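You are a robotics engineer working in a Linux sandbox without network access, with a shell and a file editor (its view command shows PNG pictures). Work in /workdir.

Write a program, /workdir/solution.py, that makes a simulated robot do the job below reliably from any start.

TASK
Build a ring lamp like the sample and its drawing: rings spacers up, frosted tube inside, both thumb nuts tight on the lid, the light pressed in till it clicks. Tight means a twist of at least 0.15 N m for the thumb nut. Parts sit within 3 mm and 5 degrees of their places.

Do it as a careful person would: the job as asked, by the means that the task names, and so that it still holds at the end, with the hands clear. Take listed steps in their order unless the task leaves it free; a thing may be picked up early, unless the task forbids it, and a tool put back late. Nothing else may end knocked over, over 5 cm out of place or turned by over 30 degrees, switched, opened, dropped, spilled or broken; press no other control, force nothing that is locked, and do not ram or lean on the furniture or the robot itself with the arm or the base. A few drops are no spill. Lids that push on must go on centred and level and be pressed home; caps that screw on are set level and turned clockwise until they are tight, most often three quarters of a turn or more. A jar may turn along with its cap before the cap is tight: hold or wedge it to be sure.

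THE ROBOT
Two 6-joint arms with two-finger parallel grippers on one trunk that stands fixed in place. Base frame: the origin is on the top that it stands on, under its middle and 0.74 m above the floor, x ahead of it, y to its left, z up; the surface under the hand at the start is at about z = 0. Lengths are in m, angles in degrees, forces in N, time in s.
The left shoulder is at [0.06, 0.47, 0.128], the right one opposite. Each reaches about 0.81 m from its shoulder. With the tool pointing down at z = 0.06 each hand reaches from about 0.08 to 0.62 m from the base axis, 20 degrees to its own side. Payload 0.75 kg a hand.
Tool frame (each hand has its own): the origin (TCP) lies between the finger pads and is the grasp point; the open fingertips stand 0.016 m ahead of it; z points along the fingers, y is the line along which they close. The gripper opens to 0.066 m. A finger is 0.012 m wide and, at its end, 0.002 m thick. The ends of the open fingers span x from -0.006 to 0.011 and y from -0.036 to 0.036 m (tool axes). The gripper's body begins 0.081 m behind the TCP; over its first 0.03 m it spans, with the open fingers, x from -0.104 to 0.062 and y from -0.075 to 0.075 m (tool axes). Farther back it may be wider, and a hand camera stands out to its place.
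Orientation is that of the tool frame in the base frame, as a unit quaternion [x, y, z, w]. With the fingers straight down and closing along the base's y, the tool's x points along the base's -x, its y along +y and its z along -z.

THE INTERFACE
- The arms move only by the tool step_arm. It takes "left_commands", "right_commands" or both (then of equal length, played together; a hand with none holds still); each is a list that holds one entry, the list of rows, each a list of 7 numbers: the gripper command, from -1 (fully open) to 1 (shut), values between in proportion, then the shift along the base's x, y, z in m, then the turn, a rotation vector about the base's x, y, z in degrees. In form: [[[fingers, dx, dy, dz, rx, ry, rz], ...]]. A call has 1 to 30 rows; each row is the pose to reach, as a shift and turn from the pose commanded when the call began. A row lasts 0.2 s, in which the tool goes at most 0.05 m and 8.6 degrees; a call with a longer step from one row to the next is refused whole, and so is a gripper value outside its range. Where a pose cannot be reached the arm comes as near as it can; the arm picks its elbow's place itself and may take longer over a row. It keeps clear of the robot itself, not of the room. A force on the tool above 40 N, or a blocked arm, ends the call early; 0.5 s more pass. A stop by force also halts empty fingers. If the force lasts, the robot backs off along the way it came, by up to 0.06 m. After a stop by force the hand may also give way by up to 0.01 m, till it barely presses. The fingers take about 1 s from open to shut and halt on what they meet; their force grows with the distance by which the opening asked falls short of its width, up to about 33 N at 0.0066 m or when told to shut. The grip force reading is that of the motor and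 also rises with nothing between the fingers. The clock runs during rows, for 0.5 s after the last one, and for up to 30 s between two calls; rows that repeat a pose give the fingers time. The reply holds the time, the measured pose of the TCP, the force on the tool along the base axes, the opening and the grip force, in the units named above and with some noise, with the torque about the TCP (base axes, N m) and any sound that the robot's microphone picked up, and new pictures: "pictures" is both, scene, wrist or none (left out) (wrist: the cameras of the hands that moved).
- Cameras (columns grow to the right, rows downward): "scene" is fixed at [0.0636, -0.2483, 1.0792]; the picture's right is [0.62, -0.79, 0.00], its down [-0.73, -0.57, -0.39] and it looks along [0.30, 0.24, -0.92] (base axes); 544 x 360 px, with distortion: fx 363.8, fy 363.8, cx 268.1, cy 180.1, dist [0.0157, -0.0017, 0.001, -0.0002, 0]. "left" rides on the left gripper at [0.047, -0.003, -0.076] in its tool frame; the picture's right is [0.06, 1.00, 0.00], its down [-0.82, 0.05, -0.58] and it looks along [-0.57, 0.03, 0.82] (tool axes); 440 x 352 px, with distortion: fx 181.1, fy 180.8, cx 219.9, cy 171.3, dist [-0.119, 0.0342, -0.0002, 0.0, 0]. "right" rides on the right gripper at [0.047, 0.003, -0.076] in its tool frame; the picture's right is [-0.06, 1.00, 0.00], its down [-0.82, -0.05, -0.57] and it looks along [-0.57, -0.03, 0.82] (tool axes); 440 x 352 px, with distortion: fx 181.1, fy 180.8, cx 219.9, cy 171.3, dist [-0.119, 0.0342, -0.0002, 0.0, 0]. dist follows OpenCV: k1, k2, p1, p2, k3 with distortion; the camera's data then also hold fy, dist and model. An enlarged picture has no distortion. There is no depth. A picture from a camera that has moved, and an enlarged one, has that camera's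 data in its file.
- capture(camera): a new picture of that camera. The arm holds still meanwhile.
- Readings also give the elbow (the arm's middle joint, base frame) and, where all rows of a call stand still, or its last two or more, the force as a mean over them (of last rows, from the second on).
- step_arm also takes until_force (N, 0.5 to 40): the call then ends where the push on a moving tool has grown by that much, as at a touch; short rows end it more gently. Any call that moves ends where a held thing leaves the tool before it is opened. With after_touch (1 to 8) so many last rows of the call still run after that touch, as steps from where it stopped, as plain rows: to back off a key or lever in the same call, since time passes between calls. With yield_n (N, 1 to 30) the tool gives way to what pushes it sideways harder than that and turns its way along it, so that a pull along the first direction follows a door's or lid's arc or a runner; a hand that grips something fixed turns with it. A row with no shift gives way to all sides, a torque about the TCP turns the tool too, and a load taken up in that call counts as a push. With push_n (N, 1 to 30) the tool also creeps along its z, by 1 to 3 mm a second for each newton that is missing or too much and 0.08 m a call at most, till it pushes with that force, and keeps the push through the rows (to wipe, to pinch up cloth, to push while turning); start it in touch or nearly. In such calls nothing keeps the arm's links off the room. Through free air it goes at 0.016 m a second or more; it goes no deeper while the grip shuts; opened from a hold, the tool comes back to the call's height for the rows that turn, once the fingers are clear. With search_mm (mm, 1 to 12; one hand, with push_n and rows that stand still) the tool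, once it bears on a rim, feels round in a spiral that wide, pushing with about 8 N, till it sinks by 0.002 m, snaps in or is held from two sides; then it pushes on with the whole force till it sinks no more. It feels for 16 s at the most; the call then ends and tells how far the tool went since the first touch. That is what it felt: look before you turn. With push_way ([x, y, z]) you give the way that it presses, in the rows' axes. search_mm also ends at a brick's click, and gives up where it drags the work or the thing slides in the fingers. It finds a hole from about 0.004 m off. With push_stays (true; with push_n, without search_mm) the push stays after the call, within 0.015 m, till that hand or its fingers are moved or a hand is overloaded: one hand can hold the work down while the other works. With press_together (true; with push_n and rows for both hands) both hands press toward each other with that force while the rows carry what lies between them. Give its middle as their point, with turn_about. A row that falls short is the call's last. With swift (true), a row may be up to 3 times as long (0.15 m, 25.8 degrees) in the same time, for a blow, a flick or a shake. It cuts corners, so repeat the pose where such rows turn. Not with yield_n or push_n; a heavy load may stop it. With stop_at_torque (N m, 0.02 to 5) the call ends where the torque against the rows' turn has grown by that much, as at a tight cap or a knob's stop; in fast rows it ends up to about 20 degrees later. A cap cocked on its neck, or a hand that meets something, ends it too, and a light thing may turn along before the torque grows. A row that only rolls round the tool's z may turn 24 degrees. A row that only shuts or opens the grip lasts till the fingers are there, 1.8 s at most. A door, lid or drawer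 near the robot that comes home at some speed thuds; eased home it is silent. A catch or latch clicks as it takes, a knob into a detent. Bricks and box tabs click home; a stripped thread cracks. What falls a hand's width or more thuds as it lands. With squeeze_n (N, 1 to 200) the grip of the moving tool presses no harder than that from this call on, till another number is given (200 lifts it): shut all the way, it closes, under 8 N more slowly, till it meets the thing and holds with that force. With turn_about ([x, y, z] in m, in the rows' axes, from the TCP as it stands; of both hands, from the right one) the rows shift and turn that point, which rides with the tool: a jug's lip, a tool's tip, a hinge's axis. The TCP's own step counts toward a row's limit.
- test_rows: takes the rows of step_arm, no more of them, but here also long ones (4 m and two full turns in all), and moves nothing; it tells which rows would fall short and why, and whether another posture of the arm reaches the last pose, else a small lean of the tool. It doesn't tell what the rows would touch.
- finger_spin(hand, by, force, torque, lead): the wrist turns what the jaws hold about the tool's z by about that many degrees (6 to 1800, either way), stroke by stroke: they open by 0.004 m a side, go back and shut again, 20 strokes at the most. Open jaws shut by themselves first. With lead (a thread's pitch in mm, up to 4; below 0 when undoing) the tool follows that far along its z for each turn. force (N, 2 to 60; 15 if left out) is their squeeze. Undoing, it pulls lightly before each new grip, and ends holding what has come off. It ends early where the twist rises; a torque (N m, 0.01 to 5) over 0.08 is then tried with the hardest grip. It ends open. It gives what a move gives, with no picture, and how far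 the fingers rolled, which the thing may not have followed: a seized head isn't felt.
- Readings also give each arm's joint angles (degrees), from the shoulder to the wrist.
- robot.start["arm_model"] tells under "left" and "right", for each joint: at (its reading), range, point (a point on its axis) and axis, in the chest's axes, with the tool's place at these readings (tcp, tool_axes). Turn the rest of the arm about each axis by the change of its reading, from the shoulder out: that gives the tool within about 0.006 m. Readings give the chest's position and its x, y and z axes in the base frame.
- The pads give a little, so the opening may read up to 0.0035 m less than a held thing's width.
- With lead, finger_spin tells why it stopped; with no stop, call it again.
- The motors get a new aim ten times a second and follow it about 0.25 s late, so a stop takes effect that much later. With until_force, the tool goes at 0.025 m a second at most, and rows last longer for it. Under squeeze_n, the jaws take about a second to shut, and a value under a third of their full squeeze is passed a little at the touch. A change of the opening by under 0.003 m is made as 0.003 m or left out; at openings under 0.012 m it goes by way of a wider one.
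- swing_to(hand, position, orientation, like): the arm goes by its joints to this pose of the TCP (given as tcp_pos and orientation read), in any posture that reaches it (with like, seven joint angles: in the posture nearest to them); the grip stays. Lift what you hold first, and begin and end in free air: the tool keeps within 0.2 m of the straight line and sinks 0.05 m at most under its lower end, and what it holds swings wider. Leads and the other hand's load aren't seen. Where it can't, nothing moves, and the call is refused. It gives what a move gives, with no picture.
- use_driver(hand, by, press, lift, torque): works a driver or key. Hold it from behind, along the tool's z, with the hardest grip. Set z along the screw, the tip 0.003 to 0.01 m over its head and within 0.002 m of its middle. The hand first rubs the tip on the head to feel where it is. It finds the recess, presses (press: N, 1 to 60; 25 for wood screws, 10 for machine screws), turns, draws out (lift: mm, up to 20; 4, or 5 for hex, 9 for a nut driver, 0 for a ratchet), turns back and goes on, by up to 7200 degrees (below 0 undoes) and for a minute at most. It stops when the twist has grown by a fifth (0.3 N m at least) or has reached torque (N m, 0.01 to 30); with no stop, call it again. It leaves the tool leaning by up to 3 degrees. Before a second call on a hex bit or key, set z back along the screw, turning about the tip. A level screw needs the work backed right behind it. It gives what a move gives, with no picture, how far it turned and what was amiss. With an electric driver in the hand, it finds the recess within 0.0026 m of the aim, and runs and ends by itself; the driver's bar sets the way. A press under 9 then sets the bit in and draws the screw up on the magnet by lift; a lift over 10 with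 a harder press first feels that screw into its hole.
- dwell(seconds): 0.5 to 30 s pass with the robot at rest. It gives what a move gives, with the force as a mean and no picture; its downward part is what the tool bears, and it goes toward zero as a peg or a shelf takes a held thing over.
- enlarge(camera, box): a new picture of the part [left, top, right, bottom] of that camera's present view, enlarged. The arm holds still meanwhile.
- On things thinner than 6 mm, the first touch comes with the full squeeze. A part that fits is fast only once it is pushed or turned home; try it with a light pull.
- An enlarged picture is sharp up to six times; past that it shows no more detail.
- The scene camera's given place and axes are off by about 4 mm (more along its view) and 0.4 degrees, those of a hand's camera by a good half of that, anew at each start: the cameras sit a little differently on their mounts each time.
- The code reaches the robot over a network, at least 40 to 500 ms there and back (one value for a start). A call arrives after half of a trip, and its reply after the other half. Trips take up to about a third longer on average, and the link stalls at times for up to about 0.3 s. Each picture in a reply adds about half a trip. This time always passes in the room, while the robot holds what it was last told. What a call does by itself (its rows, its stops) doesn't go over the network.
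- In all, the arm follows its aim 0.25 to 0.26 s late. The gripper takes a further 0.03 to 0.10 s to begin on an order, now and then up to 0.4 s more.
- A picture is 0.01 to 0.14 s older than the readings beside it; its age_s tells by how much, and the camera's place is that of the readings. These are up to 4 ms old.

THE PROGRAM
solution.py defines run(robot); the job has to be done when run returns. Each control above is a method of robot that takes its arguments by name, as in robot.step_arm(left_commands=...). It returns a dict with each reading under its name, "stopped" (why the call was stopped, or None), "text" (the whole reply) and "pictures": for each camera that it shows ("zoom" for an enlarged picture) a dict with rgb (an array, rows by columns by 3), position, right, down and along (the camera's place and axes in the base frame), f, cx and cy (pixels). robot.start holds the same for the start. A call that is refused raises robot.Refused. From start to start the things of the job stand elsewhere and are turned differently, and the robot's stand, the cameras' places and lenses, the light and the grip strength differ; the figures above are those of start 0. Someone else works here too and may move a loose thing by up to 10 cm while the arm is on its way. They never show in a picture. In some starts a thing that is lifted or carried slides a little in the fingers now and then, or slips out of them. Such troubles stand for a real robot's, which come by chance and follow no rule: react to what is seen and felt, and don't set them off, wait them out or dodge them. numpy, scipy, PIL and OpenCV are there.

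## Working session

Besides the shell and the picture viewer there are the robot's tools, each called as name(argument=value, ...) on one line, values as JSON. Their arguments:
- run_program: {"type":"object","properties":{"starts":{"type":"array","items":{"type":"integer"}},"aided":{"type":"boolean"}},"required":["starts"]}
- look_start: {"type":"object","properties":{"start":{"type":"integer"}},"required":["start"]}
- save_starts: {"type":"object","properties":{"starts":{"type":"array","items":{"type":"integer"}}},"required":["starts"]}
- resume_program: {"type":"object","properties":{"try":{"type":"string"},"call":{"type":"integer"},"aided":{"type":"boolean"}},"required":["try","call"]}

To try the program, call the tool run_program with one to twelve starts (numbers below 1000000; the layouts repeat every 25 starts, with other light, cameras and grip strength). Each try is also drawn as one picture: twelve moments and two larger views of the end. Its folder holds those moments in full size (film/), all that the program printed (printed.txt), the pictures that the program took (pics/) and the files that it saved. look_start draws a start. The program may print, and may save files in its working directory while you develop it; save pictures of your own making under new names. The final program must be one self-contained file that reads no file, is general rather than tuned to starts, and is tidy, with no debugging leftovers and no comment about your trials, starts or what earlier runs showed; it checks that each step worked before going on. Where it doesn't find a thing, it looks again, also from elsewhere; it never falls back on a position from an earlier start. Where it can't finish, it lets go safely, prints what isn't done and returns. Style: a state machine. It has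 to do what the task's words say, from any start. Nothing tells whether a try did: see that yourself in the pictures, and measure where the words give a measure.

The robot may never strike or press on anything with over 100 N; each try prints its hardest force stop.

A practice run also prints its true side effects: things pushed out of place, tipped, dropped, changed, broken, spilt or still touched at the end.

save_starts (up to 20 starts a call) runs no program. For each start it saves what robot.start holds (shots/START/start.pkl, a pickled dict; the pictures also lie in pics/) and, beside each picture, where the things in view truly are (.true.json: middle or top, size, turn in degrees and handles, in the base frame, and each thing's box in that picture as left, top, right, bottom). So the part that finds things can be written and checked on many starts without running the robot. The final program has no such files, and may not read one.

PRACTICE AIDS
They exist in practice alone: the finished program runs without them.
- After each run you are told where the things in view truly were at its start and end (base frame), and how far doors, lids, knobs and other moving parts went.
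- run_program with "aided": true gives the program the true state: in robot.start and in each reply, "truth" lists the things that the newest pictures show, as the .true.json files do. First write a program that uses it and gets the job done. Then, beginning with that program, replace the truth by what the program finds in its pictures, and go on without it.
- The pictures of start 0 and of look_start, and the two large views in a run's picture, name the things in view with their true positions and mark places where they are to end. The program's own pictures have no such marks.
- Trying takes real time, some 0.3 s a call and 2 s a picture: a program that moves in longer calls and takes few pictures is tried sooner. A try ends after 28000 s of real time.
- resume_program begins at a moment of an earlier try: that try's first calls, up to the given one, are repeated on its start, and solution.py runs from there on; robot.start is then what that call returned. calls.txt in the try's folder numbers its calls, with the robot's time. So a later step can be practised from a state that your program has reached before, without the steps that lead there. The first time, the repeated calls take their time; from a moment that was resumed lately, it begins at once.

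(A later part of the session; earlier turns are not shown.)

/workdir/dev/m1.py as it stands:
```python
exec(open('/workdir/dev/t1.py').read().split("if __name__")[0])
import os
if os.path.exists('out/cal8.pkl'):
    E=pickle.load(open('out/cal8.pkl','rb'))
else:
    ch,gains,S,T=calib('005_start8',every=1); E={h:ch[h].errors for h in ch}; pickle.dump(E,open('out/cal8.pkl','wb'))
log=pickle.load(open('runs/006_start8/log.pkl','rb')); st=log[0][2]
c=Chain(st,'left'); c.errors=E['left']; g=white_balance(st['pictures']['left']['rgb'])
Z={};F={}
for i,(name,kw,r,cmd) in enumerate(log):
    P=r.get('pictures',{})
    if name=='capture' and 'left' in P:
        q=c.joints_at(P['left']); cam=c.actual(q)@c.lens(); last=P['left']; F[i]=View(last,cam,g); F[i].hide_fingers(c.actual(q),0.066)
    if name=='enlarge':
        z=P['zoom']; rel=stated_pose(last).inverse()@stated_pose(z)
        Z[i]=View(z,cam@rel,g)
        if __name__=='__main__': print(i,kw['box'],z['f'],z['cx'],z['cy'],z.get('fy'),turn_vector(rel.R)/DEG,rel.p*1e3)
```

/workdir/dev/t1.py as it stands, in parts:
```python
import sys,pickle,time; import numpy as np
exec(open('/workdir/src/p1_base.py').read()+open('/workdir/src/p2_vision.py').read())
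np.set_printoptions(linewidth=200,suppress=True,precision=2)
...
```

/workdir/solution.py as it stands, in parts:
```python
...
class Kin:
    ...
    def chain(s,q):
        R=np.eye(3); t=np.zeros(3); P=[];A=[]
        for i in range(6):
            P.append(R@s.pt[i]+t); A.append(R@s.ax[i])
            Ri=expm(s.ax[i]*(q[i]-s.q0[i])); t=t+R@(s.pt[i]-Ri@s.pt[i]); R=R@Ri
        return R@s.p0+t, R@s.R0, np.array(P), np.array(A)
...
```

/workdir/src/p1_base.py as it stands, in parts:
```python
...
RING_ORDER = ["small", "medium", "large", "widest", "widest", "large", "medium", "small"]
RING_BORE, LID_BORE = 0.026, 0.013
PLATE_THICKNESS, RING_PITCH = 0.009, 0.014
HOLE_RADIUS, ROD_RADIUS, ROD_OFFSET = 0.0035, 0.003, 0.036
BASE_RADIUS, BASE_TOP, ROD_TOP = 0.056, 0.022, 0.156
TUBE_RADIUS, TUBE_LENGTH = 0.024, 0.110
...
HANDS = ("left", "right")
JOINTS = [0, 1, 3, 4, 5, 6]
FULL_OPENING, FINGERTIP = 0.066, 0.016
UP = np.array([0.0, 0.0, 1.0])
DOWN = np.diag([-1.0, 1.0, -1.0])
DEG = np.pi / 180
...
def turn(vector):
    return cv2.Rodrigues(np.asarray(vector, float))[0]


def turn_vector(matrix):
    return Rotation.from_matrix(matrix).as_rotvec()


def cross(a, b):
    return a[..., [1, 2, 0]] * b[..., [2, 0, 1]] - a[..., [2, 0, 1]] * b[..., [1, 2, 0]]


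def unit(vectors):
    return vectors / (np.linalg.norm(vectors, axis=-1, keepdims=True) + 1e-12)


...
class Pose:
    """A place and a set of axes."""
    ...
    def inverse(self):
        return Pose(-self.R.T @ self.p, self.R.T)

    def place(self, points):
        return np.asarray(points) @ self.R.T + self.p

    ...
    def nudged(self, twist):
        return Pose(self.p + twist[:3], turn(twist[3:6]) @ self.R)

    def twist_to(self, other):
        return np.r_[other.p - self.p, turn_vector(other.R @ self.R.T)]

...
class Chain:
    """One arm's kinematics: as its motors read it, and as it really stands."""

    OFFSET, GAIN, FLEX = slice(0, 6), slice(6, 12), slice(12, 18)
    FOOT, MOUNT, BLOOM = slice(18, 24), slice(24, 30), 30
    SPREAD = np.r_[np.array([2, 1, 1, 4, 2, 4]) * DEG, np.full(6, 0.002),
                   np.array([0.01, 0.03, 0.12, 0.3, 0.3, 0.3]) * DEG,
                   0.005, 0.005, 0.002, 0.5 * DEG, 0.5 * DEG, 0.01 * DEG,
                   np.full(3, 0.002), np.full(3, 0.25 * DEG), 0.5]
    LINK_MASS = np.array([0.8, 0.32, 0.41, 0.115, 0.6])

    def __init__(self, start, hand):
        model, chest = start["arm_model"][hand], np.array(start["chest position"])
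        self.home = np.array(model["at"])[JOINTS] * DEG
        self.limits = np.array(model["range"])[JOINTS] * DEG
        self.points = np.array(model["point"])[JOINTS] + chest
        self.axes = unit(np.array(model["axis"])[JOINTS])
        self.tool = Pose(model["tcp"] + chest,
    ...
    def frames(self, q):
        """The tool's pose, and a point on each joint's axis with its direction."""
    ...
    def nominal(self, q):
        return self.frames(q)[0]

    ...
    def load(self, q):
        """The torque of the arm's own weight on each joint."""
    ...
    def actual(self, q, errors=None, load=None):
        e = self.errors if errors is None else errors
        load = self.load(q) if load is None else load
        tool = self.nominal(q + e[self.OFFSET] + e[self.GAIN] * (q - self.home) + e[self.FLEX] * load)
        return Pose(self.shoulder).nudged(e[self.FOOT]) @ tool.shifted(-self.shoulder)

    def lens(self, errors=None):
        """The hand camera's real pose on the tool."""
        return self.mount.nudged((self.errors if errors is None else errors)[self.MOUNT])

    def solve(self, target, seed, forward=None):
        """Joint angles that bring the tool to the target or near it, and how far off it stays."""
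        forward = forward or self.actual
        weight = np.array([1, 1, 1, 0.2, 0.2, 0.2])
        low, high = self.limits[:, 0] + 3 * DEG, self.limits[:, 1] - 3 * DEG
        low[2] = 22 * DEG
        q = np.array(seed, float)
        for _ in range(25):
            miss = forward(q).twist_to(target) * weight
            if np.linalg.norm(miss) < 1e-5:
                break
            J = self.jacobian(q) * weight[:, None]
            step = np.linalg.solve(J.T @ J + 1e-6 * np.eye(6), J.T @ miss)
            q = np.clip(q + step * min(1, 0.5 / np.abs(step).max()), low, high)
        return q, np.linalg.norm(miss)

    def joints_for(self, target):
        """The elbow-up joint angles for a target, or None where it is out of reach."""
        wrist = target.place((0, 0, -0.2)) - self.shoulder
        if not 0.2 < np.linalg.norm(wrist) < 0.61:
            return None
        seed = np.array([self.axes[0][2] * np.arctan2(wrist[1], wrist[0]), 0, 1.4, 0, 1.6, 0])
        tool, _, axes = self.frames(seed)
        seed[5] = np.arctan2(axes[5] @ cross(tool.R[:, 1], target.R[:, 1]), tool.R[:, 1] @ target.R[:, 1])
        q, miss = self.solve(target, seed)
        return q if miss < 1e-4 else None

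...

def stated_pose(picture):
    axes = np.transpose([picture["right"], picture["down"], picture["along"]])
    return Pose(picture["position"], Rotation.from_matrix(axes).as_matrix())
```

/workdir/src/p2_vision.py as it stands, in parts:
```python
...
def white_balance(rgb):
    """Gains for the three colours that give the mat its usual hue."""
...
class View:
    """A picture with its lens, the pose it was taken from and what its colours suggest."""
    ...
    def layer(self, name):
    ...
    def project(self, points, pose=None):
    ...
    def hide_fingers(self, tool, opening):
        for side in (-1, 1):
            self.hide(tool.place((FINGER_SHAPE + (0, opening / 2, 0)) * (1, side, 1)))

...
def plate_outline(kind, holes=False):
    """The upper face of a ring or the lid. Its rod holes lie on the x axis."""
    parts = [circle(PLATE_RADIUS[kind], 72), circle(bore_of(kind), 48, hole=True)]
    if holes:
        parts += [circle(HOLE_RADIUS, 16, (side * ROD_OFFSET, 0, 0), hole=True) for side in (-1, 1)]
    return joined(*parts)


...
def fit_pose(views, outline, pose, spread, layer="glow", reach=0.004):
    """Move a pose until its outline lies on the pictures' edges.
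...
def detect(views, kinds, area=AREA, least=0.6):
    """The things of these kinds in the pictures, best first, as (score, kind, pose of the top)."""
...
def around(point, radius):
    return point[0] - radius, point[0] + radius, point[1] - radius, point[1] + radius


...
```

View /workdir/out/z.png

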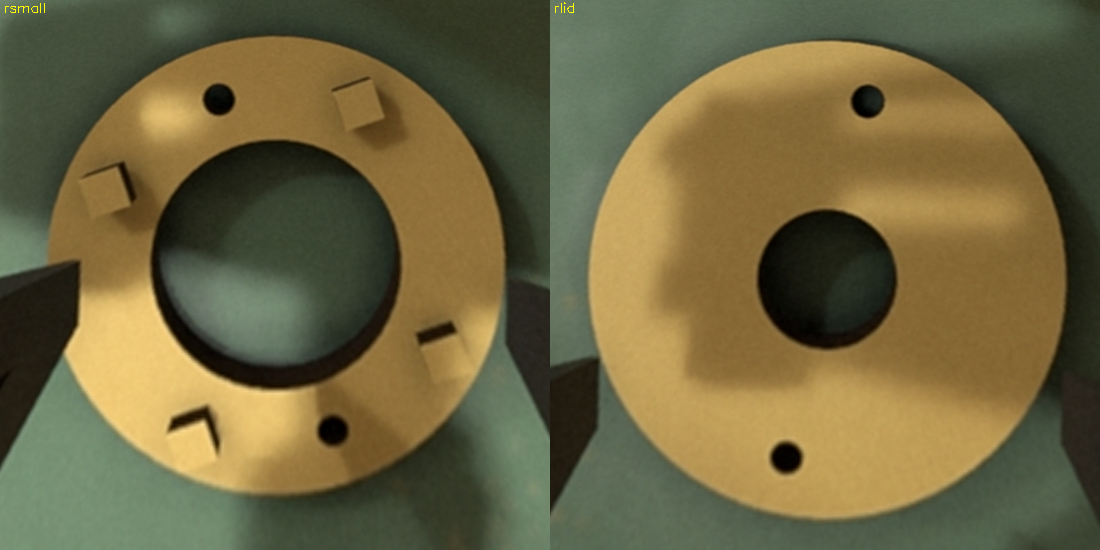

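```bash
cd /workdir; cat > dev/m3.py <<'EOF'
__name__='x'; exec(open('/workdir/dev/m1.py').read())
for i,v in F.items():
    if i>40: break
    for sc,k,p in detect([v],PLATE_RADIUS,around(v.pose.p,0.2),0.8):
        v.bloom=c.errors[30]
        f=fit_pose([v],plate_outline(k),p,FREE); print(i,'cam',v.pose.p*1e3,k,f.pose.p*1e3,turn_vector(f.pose.R)/DEG,round(f.share,2))
print(c.errors[:6]/DEG,c.errors[6:12]*100,c.errors[12:18]/DEG,c.errors[18:21]*1e3,c.errors[21:24]/DEG,c.errors[24:27]*1e3,c.errors[27:30]/DEG,c.errors[30])
l5=pickle.load(open('runs/005_start8/log.pkl','rb'))[0][2]
for s in (l5,st): print(s['left_tcp_pos'],s['left_orientation'],s['pictures']['left']['position'],s['pictures']['left']['f'])
a=l5['pictures']['left']['rgb'].astype(float); b=st['pictures']['left']['rgb'].astype(float); print(cv2.phaseCorrelate(a[...,0],b[...,0]),np.abs(a-b).mean())
print(st['arm_model']['left'])
EOF
python dev/m3.py
```

```text
26 cam [167.18 179.   131.95] small [218.95 176.13  10.06] [-0.21  0.29  0.01] 0.93
30 cam [197.07 479.58 137.18] lid [234.31 475.76  11.82] [ 0.01 -0.69 -0.02] 0.9
[-0.04  0.23 -0.28 -0.17  0.19 -1.78] [0.04 0.03 0.23 0.07 0.15 0.01] [ 0.    0.01  0.04 -0.12 -0.05 -0.08] [-0.01  0.75  1.55] [ 0.08 -0.12  0.  ] [ 0.42  2.42 -0.35] [ 0.01 -0.34 -0.02] 0.3674997754293767
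[0.3395, 0.0951, 0.2161] [0.003, 1.0, 0.009, -0.007] [0.29 0.09 0.29] 181.1
[0.3395, 0.0951, 0.2161] [0.003, 1.0, 0.009, -0.007] [0.29 0.09 0.29] 181.1
((0.0, 0.0), 1.0) 0.0
{'at': [53.27, 23.54, 0.0, 59.48, 0.07, 98.34, 52.87], 'range': [[-175.0, 175.0], [-104.0, 70.0], [0.0, 0.0], [2.0, 178.0], [-175.0, 175.0], [-105.0, 126.0], [-175.0, 175.0]], 'point': [[0.06, 0.47, -0.048], [0.06, 0.47, 0.0], [0.06, 0.47, 0.0], [0.1643, 0.3302, 0.2513], [0.283, 0.1711, 0.2756], [0.3424, 0.0915, 0.2877], [0.3408, 0.0935, 0.183]], 'axis': [[0.0, 0.0, -1.0], [0.8015, 0.598, 0.0], [0.0, 0.0, 0.0], [0.8015, 0.598, 0.0], [-0.5936, 0.7956, -0.1215], [0.8016, 0.5979, -0.0012], [0.0151, -0.0183, 0.9997]], 'slides': [False, False, False, False, False, False, False], 'tcp': [0.3394, 0.0952, 0.0881], 'tool_axes': [[-0.9999, 0.0063, 0.0145], [0.0066, 0.9998, 0.0182], [-0.0144, 0.0183, -0.9997]]}
```

```bash
cd /workdir; cat > dev/m4.py <<'EOF'
__name__='x'; exec(open('/workdir/dev/m1.py').read())
# look at rods: project guess and rectify on the vertical plane through the rod facing the camera
ims=[]
for i,rod,zr in ((16,(0.3673,-0.0005),(0.02,0.07)),(9,(0.3673,-0.0005),(0.115,0.165)),(14,(0.3673,-0.0005),(0.115,0.165)),(14,(0.3698,0.0717),(0.115,0.165)),(35,(0.4775,-0.0145),(-0.005,0.045)),(19,(0.1924,0.0616),(-0.015,0.035))):
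    v=Z[i]; d=unit(np.array([*rod,0])-v.pose.p*[1,1,0]); t=cross(UP,d)
    s,z=np.meshgrid(np.arange(-0.025,0.025,0.0001) if i in(35,19) else np.arange(-0.008,0.008,0.0001),np.arange(zr[1],zr[0],-0.0001)[:500])
    P=np.array([*rod,0])+s[...,None]*t+z[...,None]*UP
    im=cv2.remap(v.rgb,v.project(P).astype(np.float32),None,cv2.INTER_CUBIC)
    im=np.clip(im*1.3,0,255).astype(np.uint8)
    for k in range(0,500,50): im[k,:8]=(255,0,0)
    for k in range(0,im.shape[1],10): im[:6,k]=(255,0,0)
    ims.append(im[...,::-1])
    if i==16:
        pr=cv2.remap(v.layer('glow'),v.project(P).astype(np.float32),None,cv2.INTER_CUBIC)[330:400].mean(0); print(pr[::2].round())
cv2.imwrite('out/z.png',np.hstack(ims))
EOF
python dev/m4.py
```

```text
[102. 102. 102. 102. 102. 102. 102. 102. 102. 102. 102. 102. 102. 102. 102. 102. 102. 102. 102. 103. 103. 102. 102. 100.  92.  75.  57.  44.  40.  38.  37.  36.  36.  36.  35.  34.  33.  33.  33.
  32.  31.  31.  31.  32.  33.  34.  34.  34.  35.  35.  35.  35.  38.  46.  62.  82.  95. 101. 102. 102. 102. 102. 102. 102. 102. 101. 101. 101. 101. 101. 101. 101. 101. 101. 102. 102. 102. 102.
 102. 102.]
```

View /workdir/out/z.png

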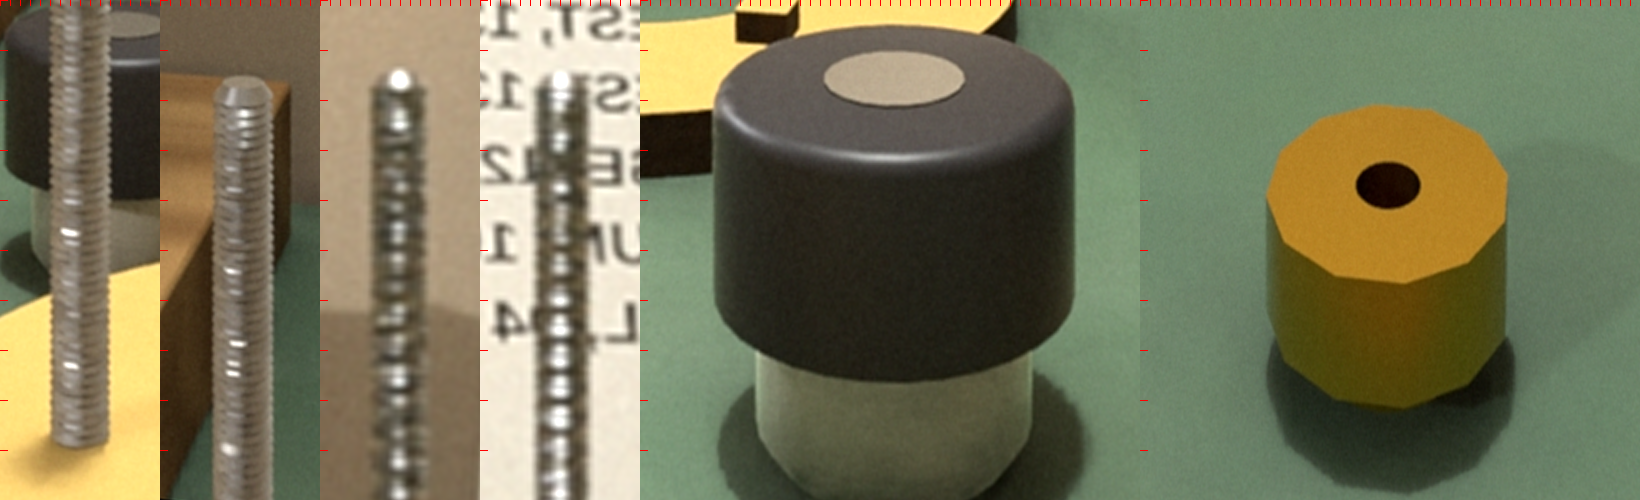

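```bash
cd /workdir; cat dev/e3.py dev/e4.py dev/a4.py dev/a5.py; python dev/a4.py | head -120
```

```text
def run(robot):
    b=Bot(robot); h='left'; kin=b.kin[h]
    try:
        r=b.swing(h,[0.31,0.08,0.2],Ry(15)@DOWN); print(r['text'])
        qc,_=kin.ik(*b.cmd[h],b.q(h)); b.call('dwell',seconds=1)
        for k in range(3):
            for s in [1]*30+[-1]*44+[1]*14:
                qc=qc+np.radians(0.04)*s*np.array([[1,0,0,1,0,0],[0,1,0,0,0,1],[0,0,1,0,1,0]][k]); b.move(h,*kin.fk(qc))
        for amp in (2,-2,1.5,-1.5):
            b.move(h,*kin.fk(qc+np.radians(amp)));
            for i in range(3): b.call('dwell',seconds=0.5)
            b.call('dwell',seconds=3)
    finally:
        b.save()
def run(robot):
    b=Bot(robot); h='left'; kin=b.kin[h]
    try:
        P=np.array([0.31,0.08,0.18]); R=Ry(15)@DOWN
        b.swing(h,P,R); b.call('dwell',seconds=1)
        for i in range(12): b.move(h)
        for i in range(4): b.move(h,hold=10)
        for i in range(12): b.move(h,P+[0,0,0.00001*(i+1)])
        for i in range(12): b.move(h,P+[0,0,0.0001*(i+1)])
        for i in range(8):
            b.move(h,P+[0,0,0.02]); b.move(h,P,step=0.002)
        for i in range(8):
            b.move(h,P+[0,0,0.02]); b.move(h,P,step=0.05)
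        for i in range(25): b.move(h,P-[0,0,0.0005*(i+1)])
    finally:
        b.save()
import sys; sys.path.insert(0,'/workdir/dev')
from vis0 import *
np.set_printoptions(linewidth=200,suppress=True,precision=2)
log=pickle.load(open('runs/007_start8/log.pkl','rb')); h='left'; kin=Kin(log[0][2],h)
def qest(r):
    qr=np.radians(np.array(r[h+'_joint angles'])[J6]); p=np.array(r[h+'_tcp_pos']); R=Rot.from_quat(r[h+'_orientation']).as_matrix(); el=np.array(r[h+'_elbow'])
    def res(q):
        pp,RR,P,A=kin.chain(q); return np.r_[(q-qr)/np.radians(0.035),(pp-p)/0.00007,logm(RR@R.T)/np.radians(0.04),(P[2]-el)/0.00007]
    return least_squares(res,qr).x
q0=None; Q=[];C=[]
for name,kw,r,cmd in log[2:]:
    q=qest(r); qc,_=kin.ik(*cmd[h],q)
    if q0 is None: q0=qc
    Q.append(np.degrees(q-q0)); C.append(np.degrees(qc-q0))
Q=np.array(Q);C=np.array(C)
for k,js in enumerate([(0,3),(1,5),(2,4)]):
    s=slice(1+88*k,1+88*(k+1))
    for j in js: print('joint',j,' '.join(f'{100*v:.0f}' for v in Q[s,j]))
print('cmd',' '.join(f'{100*v:.0f}' for v in C[1:89,0]))
for i in range(265,len(Q)): print(log[i+2][2]['time'],Q[i]-C[i])
print()
for i in range(228,265):
    r=log[i+2][2]; p,R,P,A=kin.chain(np.radians(Q[i])+q0); J=np.vstack([np.cross(A,p-P).T,A.T])
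    print(r['time'],(Q[i]*100).round(),(C[i]*100).round()[[2,4]],(np.array(r[h+'_tcp_pos'])-log[i+2][3][h][0])*1000,J.T@np.r_[r[h+'_wrist_force'],r[h+'_moment']])
import sys; sys.path.insert(0,'/workdir/dev')
from vis0 import *
np.set_printoptions(linewidth=200,suppress=True,precision=1)
log=pickle.load(open(f'runs/{sys.argv[1]}/log.pkl','rb')); h='left'; kin=Kin(log[0][2],h)
def qest(r):
    qr=np.radians(np.array(r[h+'_joint angles'])[J6]); p=np.array(r[h+'_tcp_pos']); R=Rot.from_quat(r[h+'_orientation']).as_matrix(); el=np.array(r[h+'_elbow'])
    def res(q):
        pp,RR,P,A=kin.chain(q); return np.r_[(q-qr)/np.radians(0.035),(pp-p)/0.00007,logm(RR@R.T)/np.radians(0.04),(P[2]-el)/0.00007]
    return least_squares(res,qr).x
for i,(name,kw,r,cmd) in enumerate(log[1:]):
    if 42<=i<74 and i%2==0: continue
    q=qest(r); qc,_=kin.ik(*cmd[h],q)
    print(i,r['time'],(np.degrees(q-qc)*100).round().astype(int),(np.array(r[h+'_tcp_pos'])-cmd[h][0])*1000,r[h+'_wrist_force'])
joint 0 23 24 23 25 25 25 26 26 28 32 38 38 38 39 40 41 54 68 70 71 72 72 72 72 72 81 82 93 94 95 95 96 96 96 98 99 98 98 97 97 97 96 97 96 95 95 83 80 75 74 73 73 69 51 51 40 38 27 29 19 21 20 19 18 5 4 1 1 -2 -16 -17 -20 -25 -30 -33 -34 -34 -35 -35 -35 -35 -35 -34 -33 -34 -34 -32 -33
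joint 3 -11 -10 -10 -15 -15 -15 -15 -15 -13 -7 8 19 20 20 27 28 18 20 21 20 21 80 83 84 84 86 86 80 78 79 79 79 79 79 73 73 81 81 80 82 82 81 59 58 54 53 59 59 36 32 30 31 30 29 28 25 26 18 -4 10 4 -6 -6 -7 -23 -24 -24 -24 -22 -28 -31 -34 -32 -38 -38 -39 -40 -40 -41 -41 -40 -40 -40 -39 -32 -29 -26 -3
joint 1 90 91 90 91 91 91 90 91 91 91 93 92 93 99 100 100 99 118 119 118 120 120 120 120 121 121 130 130 131 140 140 140 148 148 148 148 149 149 148 149 149 149 155 154 154 155 154 154 154 154 155 154 154 154 154 154 147 147 148 149 148 147 145 147 147 144 144 142 143 141 141 141 126 126 126 124 123 123 122 122 122 122 121 120 119 119 118 119
joint 5 9 2 2 1 1 3 14 14 14 14 14 16 16 17 13 13 15 13 13 12 50 51 50 54 53 53 61 60 60 96 96 92 92 93 93 94 92 93 93 94 95 96 92 93 93 87 83 83 83 83 79 79 79 63 53 54 52 52 52 28 24 24 26 22 22 20 14 10 11 11 11 12 13 14 7 7 -5 -3 -3 -8 -9 -9 -7 -7 -7 -7 -7 -7
joint 2 35 36 48 48 50 50 51 52 82 87 85 84 81 79 79 80 81 81 119 123 125 129 129 135 136 137 142 147 147 176 178 178 176 176 174 173 169 168 167 166 166 146 139 136 137 99 99 99 99 99 100 97 97 95 94 93 71 69 67 54 50 49 28 28 27 28 28 28 66 72 70 59 55 2 4 4 4 4 19 25 25 24 51 53 55 67 100 79
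joint 4 16 18 10 10 -6 -6 4 4 6 7 51 52 52 52 49 54 55 55 46 42 53 66 69 67 84 86 77 76 76 80 84 84 93 92 92 88 90 91 89 60 60 76 78 79 75 67 57 57 39 38 38 20 20 29 29 28 26 26 24 24 26 24 29 16 17 6 -1 -32 -79 -85 -69 -51 -50 -24 -57 -56 -56 -56 -77 -66 -66 -62 -74 -46 -47 -56 -73 5
cmd 4 8 12 16 20 24 28 32 36 40 44 48 52 56 60 64 68 72 76 80 84 88 92 96 100 104 108 112 116 120 116 112 108 104 100 96 92 88 84 80 76 72 68 64 60 56 52 48 44 40 36 32 28 24 20 16 12 8 4 -0 -4 -8 -12 -16 -20 -24 -28 -32 -36 -40 -44 -48 -52 -56 -52 -48 -44 -40 -36 -32 -28 -24 -20 -16 -12 -8 -4 -0
211.9 [ 0.03  0.36 -0.13 -0.28 -0.08 -0.06]
213.1 [ 0.04  0.38  0.1  -0.14 -0.01  0.05]
214.1 [ 0.04  0.37  0.16 -0.13 -0.02  0.05]
215.2 [ 0.06  0.39  0.17 -0.16 -0.01  0.01]
218.8 [ 0.05  0.39  0.28 -0.16 -0.06  0.04]
219.8 [0.05 2.01 0.77 0.13 0.4  0.45]
220.8 [-0.03  1.94  0.62  0.16  0.39  0.38]
221.9 [-0.04  1.93  0.57  0.18  0.4   0.33]
222.9 [-0.02  1.93  0.55  0.17  0.35  0.34]
226.5 [-0.04  1.81  0.53  0.13  0.33  0.32]
227.5 [-0.26  0.55 -0.14 -0.24 -0.07 -0.48]
228.6 [-0.21  0.68 -0.13 -0.28  0.17 -0.35]
229.6 [-0.19  0.75 -0.17 -0.29  0.23 -0.34]
230.8 [-0.19  0.77 -0.15 -0.28  0.25 -0.39]
234.5 [-0.17  0.77 -0.06 -0.29  0.25 -0.38]
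235.5 [-0.03  1.87  1.37  0.11 -0.06  0.13]
236.6 [-0.03  1.84  1.3   0.04 -0.16  0.02]
237.6 [-0.01  1.85  1.19  0.03 -0.17  0.04]
238.7 [-0.02  1.84  1.16  0.05 -0.16  0.03]
242.2 [-0.09  1.74  1.09  0.09 -0.12  0.01]

182.6 [-13. 109.  97.  -7.  20. -14.] [32. 32.] [  0.89   0.87 -11.79] [ 0.28 -0.38 -1.03  0.21 -0.71 -0.04]
183.3 [-13. 109.  97.  -7.  20. -14.] [28. 28.] [  0.74   1.07 -11.95] [ 0.06  0.28 -0.08  0.   -0.31 -0.01]
184.1 [-12. 108.  95.  -8.  29.  -7.] [24. 24.] [  0.39   1.57 -11.91] [ 0.13  1.12  1.51 -0.16  0.65 -0.07]
184.9 [-12. 108.  94.  -8.  29.  -7.] [20. 20.] [  0.24   1.68 -11.98] [-0.34  0.37  0.89 -0.25  0.59 -0.02]
185.7 [-11. 108.  93.  -7.  28.  -7.] [16. 16.] [  0.09   1.78 -12.14] [-0.51  0.54  0.99 -0.36  0.61 -0.  ]
186.5 [-11. 110.  71.  -6.  26. -11.] [12. 12.] [  0.35   1.39 -11.51] [ 0.91  0.79  2.42  0.05  1.7  -0.06]
187.2 [-10. 109.  69.  -5.  26. -11.] [8. 8.] [  0.2    1.49 -11.57] [ 0.7   1.01  2.04  0.04  1.25 -0.  ]
188.0 [-10. 109.  67.  -9.  24. -10.] [4. 4.] [  0.15   1.6  -11.63] [ 0.43  0.71  1.88 -0.05  1.28 -0.05]
188.8 [-11. 109.  54.  -6.  24. -10.] [ 0. -0.] [  0.3   1.5 -11.2] [ 0.05  0.63  1.58 -0.18  1.1  -0.08]
189.6 [-11. 110.  50.  -7.  26. -10.] [-4. -4.] [  0.15   1.7  -11.27] [ 0.19  0.8   1.28 -0.09  0.72 -0.02]
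190.3 [-11. 109.  49.  -4.  24. -10.] [-8. -8.] [  0.     1.81 -11.33] [ 0.02  1.13  1.34 -0.17  0.6  -0.01]
191.2 [-10. 109.  28.  -6.  29.  -8.] [-12. -12.] [  0.15   1.61 -10.5 ] [-0.04  0.92  1.79 -0.22  1.09 -0.  ]
192.0 [ -9. 110.  28.  -7.  16.  -9.] [-16. -16.] [  0.21   1.42 -10.76] [ 0.02  0.82  1.25 -0.19  0.7  -0.02]
192.8 [ -9. 109.  27.  -6.  17.  -8.] [-20. -20.] [  0.06   1.62 -10.83] [ 0.    0.6   0.89 -0.12  0.52 -0.03]
193.6 [ -9. 109.  28.  -8.   6.  -9.] [-24. -24.] [  0.11   1.62 -11.1 ] [ 0.01 -0.11  0.29 -0.03  0.37  0.  ]
194.3 [-10. 108.  28.  -5.  -1. -10.] [-28. -28.] [  0.06   1.63 -11.27] [-0.55  0.23 -0.04 -0.28 -0.11  0.02]
195.1 [-11. 110.  28.  -7. -32.  -6.] [-32. -32.] [  0.71   0.93 -11.73] [-0.4  -0.53 -1.89  0.03 -1.37  0.  ]
195.9 [ -8. 108.  66.  -6. -79.  -4.] [-36. -36.] [  0.47   0.63 -13.7 ] [-0.91 -0.8  -2.43 -0.14 -1.73  0.03]
196.7 [ -9. 107.  72.  -6. -85.  -5.] [-40. -40.] [  0.32   0.84 -14.07] [-0.67 -0.5  -1.65 -0.12 -1.18  0.02]
197.5 [ -9. 107.  70.  -3. -69.  -9.] [-44. -44.] [ -0.13   1.44 -14.04] [ 0.02  0.62  0.69 -0.1   0.18 -0.02]
198.3 [-10. 100.  59.  -5. -51.  -8.] [-48. -48.] [ -0.28   1.94 -13.21] [ 0.01  1.72  2.15 -0.3   0.91 -0.08]
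199.0 [ -9. 101.  55.  -5. -50.  -8.] [-52. -52.] [ -0.43   2.04 -13.28] [ 0.15  1.05  1.6  -0.15  0.86  0.01]
200.0 [ -8. 100.   2.  -4. -24.  -8.] [-56. -56.] [ -0.17   1.65 -10.75] [ 0.62  1.01  1.54  0.02  0.84 -0.05]
200.8 [ -9. 100.   4.  -4. -57. -10.] [-52. -52.] [  0.57   0.64 -10.88] [-0.12  0.19 -0.09 -0.06 -0.18 -0.01]
201.6 [ -8. 100.   4.  -4. -56. -10.] [-48. -48.] [  0.62   0.44 -10.71] [-0.3  -0.07 -0.41 -0.1  -0.35 -0.05]
202.3 [ -8. 100.   4.  -4. -56. -10.] [-44. -44.] [  0.77   0.24 -10.54] [-0.13 -0.04 -0.47 -0.05 -0.42  0.02]
203.1 [ -8. 100.   4.  -4. -56. -10.] [-40. -40.] [  0.92   0.04 -10.37] [ 0.23 -0.11 -0.4   0.14 -0.3   0.  ]
203.9 [ -5. 100.  19.  -1. -77. -10.] [-36. -36.] [  0.97  -0.67 -10.9 ] [-0.49 -0.74 -1.91 -0.01 -1.27  0.  ]
204.7 [ -6.  99.  25.  -0. -66. -10.] [-32. -32.] [  0.81  -0.37 -10.83] [-0.51  0.11 -0.16 -0.27 -0.26 -0.02]
205.4 [ -6.  99.  25.  -0. -66. -10.] [-28. -28.] [  0.96  -0.57 -10.67] [ 0.12 -0.02 -0.19 -0.02 -0.24 -0.03]
206.2 [ -7.  99.  24.   4. -62. -10.] [-24. -24.] [  1.01  -0.78 -10.5 ] [-0.07  0.08 -0.65 -0.03 -0.7  -0.03]
207.0 [ -6.  99.  51.   6. -74.  -6.] [-20. -20.] [  0.76  -0.68 -11.63] [-0.72 -0.64 -1.95 -0.15 -1.35 -0.03]
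208.0 [ -6. 100.  53.   9. -46.  -5.] [-16. -16.] [  0.21  -0.18 -11.46] [-0.02  0.62  0.11 -0.08 -0.29 -0.06]
208.8 [ -6. 100.  55.  -3. -47. -11.] [-12. -12.] [  0.65  -0.09 -11.5 ] [-0.2  -0.28 -1.17  0.09 -0.87 -0.07]
209.5 [ -5.  98.  67.  -7. -56. -12.] [-8. -8.] [  0.8   -0.19 -11.73] [-0.56 -0.55 -1.85  0.02 -1.34 -0.03]
210.3 [ -5.  98. 100.  -9. -73.  -9.] [-4. -4.] [  0.75  -0.1  -13.17] [-0.35  0.41 -0.59 -0.09 -0.84 -0.05]
211.1 [-6. 97. 79.  0.  5. -9.] [ 0. -0.] [ -0.5   1.3 -11.5] [ 0.43  1.21  2.28 -0.15  1.32  0.02]
```

```bash
cd /workdir; python dev/a5.py 008_start8
```

```text
0 1.0 [ 39  64 -13 -39  27 -12] [-1.6 -0.8 -4.6] [-1.0, 1.1, 1.2]
1 2.6 [ 35  71  -2 -27  26  -9] [-1.7 -0.8 -5.7] [-2.4, 2.1, 0.0]
2 3.3 [ 35  71  -1 -27  25  -9] [-1.7 -0.8 -5.8] [-1.4, 2.0, 1.3]
3 4.1 [ 34  71   0 -28  25  -9] [-1.6 -0.7 -5.9] [-2.4, 2.3, -0.1]
4 4.9 [ 32  78  -6 -25  30 -10] [-1.6 -0.7 -6. ] [-2.1, 2.7, 0.1]
5 5.7 [ 30  77  33 -26 -16  -9] [-1.3 -0.9 -8. ] [3.2, -3.9, 2.2]
6 6.5 [ 30  77  34 -26 -16 -10] [-1.3 -0.8 -8.1] [3.2, -3.4, 2.0]
7 7.2 [ 30  77  39 -26 -20 -10] [-1.3 -0.8 -8.3] [2.2, -2.5, 2.2]
8 8.0 [ 30  77  39 -29 -17  -9] [-1.3 -0.7 -8.3] [2.3, -3.0, 1.4]
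9 8.8 [ 29  77  42 -27 -19  -6] [-1.3 -0.6 -8.4] [2.2, -3.3, 2.2]
10 9.6 [ 26  77  44 -23 -17  -7] [-1.3 -0.5 -8.5] [2.7, -3.0, 1.5]
11 10.4 [ 28  78  46 -21 -19  -6] [-1.5 -0.6 -8.7] [2.4, -3.1, 1.4]
12 11.1 [ 24  85  39 -16 -12  -8] [-1.5 -0.5 -8.8] [1.9, -2.4, 1.7]
13 11.9 [ 23  85  43 -16 -15  -8] [-1.4 -0.5 -8.9] [1.3, -2.9, 1.8]
14 14.7 [ 22  85  46 -18 -15  -9] [-1.4 -0.3 -9.1] [1.5, -2.8, 1.9]
15 17.5 [ 20  86  50 -23 -15  -5] [-1.1  0.  -9.5] [0.3, -2.2, 1.4]
16 20.3 [ 17  86  56 -16 -17  -7] [-1.1  0.1 -9.7] [0.8, -1.9, 1.5]
17 23.0 [ 15  87  58 -16 -17  -8] [-1.   0.2 -9.8] [0.5, -0.7, 1.2]
18 23.8 [ 15  86  58 -16 -16  -8] [-1.   0.3 -9.8] [0.6, -0.9, 1.0]
19 24.6 [ 15  86  59 -16 -16  -8] [-1.   0.3 -9.8] [0.8, -0.6, 0.3]
20 25.4 [ 14  88  58 -17 -17  -8] [-0.9  0.3 -9.9] [0.0, -1.6, 0.8]
21 26.1 [ 14  88  59 -17 -18  -8] [-0.9  0.3 -9.9] [1.1, -0.5, 0.2]
22 26.9 [ 14  87  59 -17 -17  -9] [-0.9  0.4 -9.9] [0.0, -0.5, 0.7]
23 27.7 [ 14  87  62 -17 -21  -9] [ -0.9   0.4 -10.1] [-0.1, -0.5, 0.6]
24 28.5 [ 14  87  63 -17 -21  -9] [ -0.9   0.4 -10.1] [0.5, -0.5, 0.9]
25 29.3 [ 13  87  62 -18 -22  -9] [ -0.8   0.4 -10.1] [0.3, -0.2, 1.8]
26 30.0 [ 13  87  63 -19 -21  -9] [ -0.8   0.5 -10.1] [0.9, -1.2, 0.8]
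27 30.8 [ 12  86  66 -18 -23 -10] [ -0.8   0.5 -10.1] [0.0, -0.8, 0.3]
28 31.6 [ 13  86  65 -17 -26  -9] [ -0.8   0.3 -10.1] [1.0, -1.6, 0.7]
29 32.4 [ 13  86  65 -17 -26  -9] [ -0.8   0.3 -10.1] [-1.0, 0.0, 0.3]
30 33.1 [ 13  86  65 -17 -25  -9] [ -0.8   0.3 -10.1] [-0.1, -1.4, 0.3]
31 33.9 [ 12  86  67 -18 -27 -10] [ -0.7   0.4 -10.2] [-0.6, -1.1, -0.9]
32 34.7 [ 12  86  69 -19 -29 -11] [ -0.7   0.4 -10.3] [0.5, -0.5, 0.5]
33 35.5 [ 12  86  71 -19 -31 -11] [ -0.7   0.4 -10.4] [-0.3, -0.2, 0.5]
34 36.3 [ 12  86  74 -19 -33 -11] [ -0.7   0.4 -10.6] [0.8, -0.1, 0.5]
35 37.0 [ 12  86  76 -19 -35 -12] [ -0.7   0.4 -10.7] [1.0, -0.3, 1.2]
36 37.8 [ 12  86  78 -19 -37 -12] [ -0.7   0.4 -10.8] [1.3, -0.5, -0.6]
37 38.6 [ 11  86  79 -19 -28 -12] [ -0.8   0.7 -10.8] [-3.0, 3.4, -1.9]
38 39.4 [ 11  86  80 -19 -29 -13] [ -0.8   0.7 -10.8] [-1.1, 1.3, -1.1]
39 40.1 [ 11  86  82 -19 -31 -13] [ -0.8   0.7 -10.9] [-1.3, 1.4, -1.6]
40 40.9 [ 11  87  82 -19 -31 -13] [ -0.8   0.7 -11. ] [-0.6, 1.8, -2.2]
41 41.7 [ 11  87  82 -20 -33 -14] [ -0.7   0.7 -11. ] [-1.5, 1.9, -1.6]
43 45.1 [ 11  87  -3 -10  -3  32] [ 0.1 -0.9 -6.9] [2.4, -3.0, 2.6]
45 48.5 [ 14  88  36  -6 -21  42] [-0.6 -0.6 -8.8] [3.4, -5.0, 2.9]
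47 51.8 [ 11  88  19  -9 -15  36] [-0.1 -0.7 -8.1] [3.0, -4.3, 3.1]
49 55.2 [ 11  89  55  -7 -19  29] [-0.8  0.  -9.8] [4.1, -4.4, 2.6]
51 58.5 [11 88 26 -5 -8 30] [-0.5 -0.4 -8.3] [1.4, -3.2, 3.0]
53 61.9 [  8  88  30  -7 -15  34] [-0.2 -0.3 -8.6] [1.6, -4.8, 2.4]
55 65.2 [  9  86  57  -8 -30  43] [-0.5  0.  -9.7] [3.5, -4.4, 1.5]
57 68.6 [  8  87  27  -8 -24  28] [ 0.1 -0.6 -8.4] [3.2, -3.7, 2.5]
59 70.2 [  9  89  -2 -12  -9  10] [ 0.5 -1.  -7.2] [1.2, -2.4, 2.7]
61 71.7 [ 4 99 27  2 -2 28] [-0.4 -0.3 -9.3] [4.0, -5.3, 1.5]
63 73.3 [ 3 99 13  1 10  8] [-0.2 -0.3 -8.5] [3.4, -5.8, 2.6]
65 74.8 [  0  99  59  -5 -27  18] [ -0.1   0.2 -11. ] [3.6, -5.9, 2.1]
67 76.4 [  2  99  47   1 -21  31] [ -0.3  -0.2 -10.3] [4.5, -4.7, 2.3]
69 77.9 [  2  97  63   0 -39  29] [ -0.2  -0.2 -11. ] [2.9, -5.8, 1.5]
71 79.5 [  2  97  43  -3 -19  31] [-0.1 -0.1 -9.9] [4.6, -5.2, 2.3]
73 81.1 [ 0 98 -3 -3 -2 38] [ 0.6 -0.8 -7.9] [2.6, -4.6, 2.3]
74 81.8 [  2  99  14  -2 -24  28] [ 0.6 -1.1 -8.8] [3.1, -4.2, 2.3]
75 82.6 [  2  98   8  -1 -15  30] [ 0.5 -1.  -8.4] [1.8, -3.9, 2.1]
76 83.4 [ 1 99  0  2 -5 32] [ 0.5 -1.  -8. ] [2.9, -3.9, 1.9]
77 84.2 [  1  99  16   2 -19  26] [ 0.4 -0.9 -8.8] [2.7, -4.0, 2.3]
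78 85.2 [  0  99  16   1 -12  16] [ 0.3 -0.6 -8.8] [1.0, -0.8, 1.2]
79 85.9 [  0 100   6   1  -5  18] [ 0.4 -0.7 -8.4] [1.1, -3.1, 1.7]
80 86.7 [  0 100  28   2 -26  22] [ 0.3 -0.7 -9.6] [3.5, -4.1, 2.5]
81 87.5 [  1 100  21   2 -16  24] [ 0.2 -0.6 -9.2] [2.8, -3.3, 2.1]
82 88.3 [  0 100  14   2 -10  25] [ 0.3 -0.6 -8.8] [1.7, -3.3, 2.2]
83 89.0 [  0 100   6   3  -1  28] [ 0.2 -0.6 -8.4] [2.1, -2.5, 1.7]
84 89.8 [ -1 100  39   2 -23  10] [  0.1  -0.2 -10. ] [3.7, -5.1, 2.0]
85 90.6 [ -1 100  30   2 -15  11] [ 0.1 -0.2 -9.6] [3.2, -4.8, 1.6]
86 91.4 [ -1 101  22   2  -5  13] [ 0.1 -0.1 -9.2] [1.6, -2.2, 0.9]
87 92.2 [ -1 101  14   2   3  15] [ 0.1 -0.1 -8.8] [1.7, -2.7, 1.3]
88 92.9 [ -1 101   4   2  13  17] [ 0.1 -0.1 -8.3] [1.7, -2.1, 1.2]
89 93.7 [ -2 101  24   3 -13  21] [ 0.3 -0.3 -9.3] [3.8, -4.6, 1.4]
90 94.5 [ -2 101  16   3  -4  23] [ 0.3 -0.3 -8.9] [1.8, -2.9, 1.2]
91 95.3 [  1 100  29   2  -7  14] [-0.2 -0.1 -9.4] [4.0, -4.8, 3.1]
92 96.1 [  0 100  52  -4 -21  17] [ -0.2   0.4 -10.6] [4.1, -5.3, 3.2]
93 96.8 [ -1  99  44  -4 -18  19] [ -0.1   0.3 -10.2] [2.6, -3.6, 1.7]
94 97.6 [-1 99 36 -4 -8 15] [-0.1  0.4 -9.8] [2.8, -3.7, 2.0]
95 98.4 [  0 100  39  -3 -23  16] [  0.1  -0.1 -10. ] [3.3, -4.4, 1.7]
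96 99.2 [ -3  99  61  -3 -23  20] [ -0.2   0.7 -11. ] [-1.5, 1.0, -0.7]
97 100.0 [ -3  99  52  -3 -14  22] [ -0.2   0.7 -10.5] [0.6, -0.1, 0.7]
98 100.8 [-3 99 42 -3 -5 24] [ -0.1   0.7 -10. ] [0.7, -1.0, 0.2]
```

```bash
cd /workdir; python - <<'EOF'
import re
s=open('src/p1_base.py').read()
s=s.replace("RING_BORE, LID_BORE = 0.026, 0.013","RING_BORE, LID_BORE = 0.026, 0.014").replace("0.0035, 0.003, 0.036","0.0033, 0.003, 0.036").replace("0.056, 0.022, 0.156","0.056, 0.026, 0.156")
old=s[s.index("    def joints_for"):s.index("def stated_pose")]
new='''    def first_guess(self, target):
        """Rough elbow-up joint angles for a pose of the tool."""
        wrist = target.place((0, 0, -WRIST)) - self.shoulder
        q = np.array([self.axes[0][2] * np.arctan2(wrist[1], wrist[0]), 0, 1.4, 0, 1.6, 0])
        tool, _, axes = self.frames(q)
        q[5] = np.arctan2(axes[5] @ cross(tool.R[:, 1], target.R[:, 1]), tool.R[:, 1] @ target.R[:, 1])
        return q

    def joints_for(self, target):
        """The elbow-up joint angles for a target, or None where it is out of reach."""
        if not 0.2 < np.linalg.norm(target.place((0, 0, -WRIST)) - self.shoulder) < 0.61:
            return None
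        q, miss = self.solve(target, self.first_guess(target))
        return q if miss < 1e-4 else None

    def joints_at(self, picture, seed=None):
        """The joint readings at which a picture of this hand's camera was taken."""
        tool = stated_pose(picture) @ self.mount.inverse()
        return self.solve(tool, self.first_guess(tool) if seed is None else seed, self.nominal, False)[0]


'''
s=s.replace(old,new)
s=s.replace("def solve(self, target, seed, forward=None):","def solve(self, target, seed, forward=None, bounded=True):")
s=s.replace("""        low, high = self.limits[:, 0] + 3 * DEG, self.limits[:, 1] - 3 * DEG
        low[2] = 22 * DEG
""","""        low, high = (self.limits + bounded * self.MARGINS).T
""")
s=s.replace("    LINK_MASS =","    MARGINS = np.array([(3, -3), (3, -3), (20, -3), (3, -3), (3, -3), (3, -3)]) * DEG\n    LINK_MASS =")
s=s.replace("FULL_OPENING, FINGERTIP = 0.066, 0.016","FULL_OPENING, FINGERTIP, WRIST = 0.066, 0.016, 0.2")
open('src/p1_base.py','w').write(s)
EOF
cat > src/p3_arm.py <<'EOF'
# -------------------------------------------------------------------- motion

class Setback(Exception):
    """A step did not go as it should."""


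def eased(count):
    """Shares of a way, from rest to rest."""
    return (1 - np.cos(np.pi * np.arange(1, count + 1) / count)) / 2


class Arm:
    """Moves one arm to real poses, allowing for its errors, its sag and its friction."""

    SAG = np.array([0, 0.17, 0.17, 0.2, 0.2, 0]) * DEG
    FRICTION = np.array([0.25, 0.5, 0.5, 0.3, 0.2, 0.25]) * DEG

    def __init__(self, robot, hand):
        self.robot, self.hand = robot, hand
        self.side = 1 if hand == "left" else -1
        self.chain = Chain(robot.start, hand)
        self.gains = white_balance(robot.start["pictures"][hand]["rgb"])
        self.grip = -1.0
        self.read(robot.start)
        self.goal = self.q
        self.aim = self.aim_for(self.q)

    def read(self, reply):
        reading = Pose(reply[f"{self.hand}_tcp_pos"], Rotation.from_quat(reply[f"{self.hand}_orientation"]).as_matrix())
        rough = np.array(reply[f"{self.hand}_joint angles"])[JOINTS] * DEG
        self.q = self.chain.solve(reading, rough, self.chain.nominal, False)[0]
        self.opening = reply[f"{self.hand}_gripper_width"]
        self.force = np.array(reply[f"{self.hand}_wrist_force"])
        self.reply = reply

    @property
    def tool(self):
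        return self.chain.actual(self.q)

    def aim_for(self, q):
        """The pose to command so that the arm sags to these joint angles."""
        return self.chain.nominal(q - self.SAG * self.chain.load(q))

    def play(self, aims, **options):
        """Command these poses one after another. Returns why the arm stopped early, if it did."""
        aims = list(aims)
        while aims:
            rows, origin = [], self.aim
            while aims and len(rows) < 30 and np.linalg.norm(origin.twist_to(self.aim)[3:]) < 150 * DEG:
                step = self.aim.twist_to(aims[0])
                excess = max(np.linalg.norm(step[:3]) / 0.048, np.linalg.norm(step[3:]) / (8.4 * DEG))
                self.aim = aims.pop(0) if excess <= 1 else self.aim.nudged(step / np.ceil(excess))
                twist = origin.twist_to(self.aim)
                rows.append([float(v) for v in (self.grip, *twist[:3], *twist[3:] / DEG)])
            self.read(self.robot.step_arm(**{f"{self.hand}_commands": [rows]}, **options))
            if self.reply["stopped"]:
                self.goal, self.aim = self.q, self.aim_for(self.q)
                return self.reply["stopped"]
        return None

    def way_to(self, target, speed, start=None):
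        """Joint angles, one set for each row, that take the tool straight to a target."""
        start = self.goal if start is None else start
        end = self.chain.joints_for(target)
        if end is None:
            raise Setback(f"a place is out of the {self.hand} arm's reach")
        first = self.chain.actual(start)
        rows = max(np.linalg.norm(target.p - first.p) / (0.2 * speed), np.abs(end - start).max() / (5 * DEG))
        way = []
        for share in eased(int(rows) + 2):
            q = start + share * (end - start)
            pose = Pose(first.p + share * (target.p - first.p), self.chain.actual(q).R)
            way.append(self.chain.solve(pose, q)[0])
        return way

    def move(self, *targets, speed=0.15, rest=1, **options):
        way = []
        for target in targets:
            way += self.way_to(target, speed, way[-1] if way else None)
        self.goal = way[-1]
        return self.play([self.aim_for(q) for q in way + rest * way[-1:]], **options)

    def swing(self, target):
        """Go to a target by an absolute command, which also tells what the arm's present aim is."""
        self.goal = self.chain.joints_for(target)
        self.aim = self.aim_for(self.goal)
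        self.read(self.robot.swing_to(
            hand=self.hand, position=self.aim.p.tolist(), orientation=Rotation.from_matrix(self.aim.R).as_quat().tolist(),
            like=np.insert(self.goal / DEG, 2, 0).tolist()))

    def set_fingers(self, opening, rows=4, **options):
        self.grip = float(np.clip(1 - 2 * opening / FULL_OPENING, -1, 1))
        return self.play([self.aim] * rows, **options)

    def view_of(self, picture):
        q = self.chain.joints_at(picture, self.q)
        view = View(picture, self.chain.actual(q) @ self.chain.lens(), self.gains)
        view.bloom, view.tool, view.q = self.chain.errors[Chain.BLOOM], self.chain.actual(q), q
        view.hide_fingers(view.tool, self.opening)
        return view

    def look(self):
        return self.view_of(self.robot.capture(camera=self.hand)["pictures"][self.hand])


EOF
cat > dev/wrap.py <<'EOF'
# ------------------------------------------------------------------ dev wrapper
import pickle, os, time as _time
np.set_printoptions(linewidth=200, suppress=True, precision=2)
class Logged:
    def __init__(s, robot, start=None):
        s._r=robot; s.start=start or robot.start; s.Refused=robot.Refused; s.log=[('start',{},s.start)]; s.n=0; s.last=robot.start
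    def __getattr__(s,name):
        if name.startswith('_'): raise AttributeError(name)
        f=getattr(s._r,name)
        def g(**kw):
            s.n+=1; r=f(**kw); s.log.append((name,kw,r))
            if 'time' in r: s.last=r
            if r.get('stopped'): print(f'  [{s.n}] STOPPED',name,r['stopped'])
            return r
        return g
    def save(s): pickle.dump(s.log,open('log.pkl','wb'))
def Rx(d): return turn([d*DEG,0,0])
def Ry(d): return turn([0,d*DEG,0])
def Rz(d): return turn([0,0,d*DEG])
EOF
cat > dev/e5.py <<'EOF'
def run(robot):
    r=Logged(robot); rng=np.random.default_rng(0); D=[]
    try:
        A={h:Arm(r,h) for h in HANDS}
        for a in A.values(): a.swing(Pose((0.25,0.25*a.side,0.25),DOWN))
        for h in HANDS:
            a=A[h]; P=Pose((0.35,0.02+0.04*a.side,0.19),Ry(-20)@DOWN)
            for method in 'ABC':
                E=[]
                for k in range(5):
                    a.move(Pose(P.p+[*rng.uniform(-0.06,0.02,2),0.02],P.R),P,rest=2)
                    goal=a.goal; e=[a.tool.twist_to(P)]; trim=np.zeros(6)
                    for i in range(6):
                        miss=goal-a.q
                        if method=='A':
                            trim+=miss; a.play([a.aim_for(goal+trim)]*2)
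                        if method=='B':
                            trim+=0.6*miss; kick=a.FRICTION*np.clip(miss/(0.05*DEG),-1,1)
                            a.play([a.aim_for(goal+trim+kick)]*2+[a.aim_for(goal+trim)])
                        if method=='C':
                            trim+=miss*(0.8 if i else 0); w=[s*m*a.FRICTION*[1,1,-1,1,1,1] for m,s in zip((2,1.7,1.45,1.2,1.0,0.8,0.6),(1,-1)*4)]
                            a.play([a.aim_for(goal+trim+x) for x in w for _ in range(2)]+[a.aim_for(goal+trim)]*2)
                        e.append(a.tool.twist_to(P))
                    E.append(e); D.append((h,method,e,trim))
                E=np.array(E); print(h,method,'lat',np.sqrt((E[...,:2]**2).sum(-1).mean(0))*1e3,'z',np.sqrt((E[...,2]**2).mean(0))*1e3,'rot',np.sqrt((E[...,3:]**2).sum(-1).mean(0))/DEG)
            a.move(Pose((0.25,0.25*a.side,0.25),DOWN))
    finally:
        r.save(); pickle.dump(D,open('D.pkl','wb'))
EOF
cat > mk.sh <<'EOF'
#!/bin/bash
# usage: mk.sh exp.py...  -> solution.py with dev wrapper
cd /workdir; cat src/p*.py dev/wrap.py "$@" > solution.py; python -m py_compile solution.py
EOF
chmod +x mk.sh; ./mk.sh dev/e5.py
```

```text
(no output)
```

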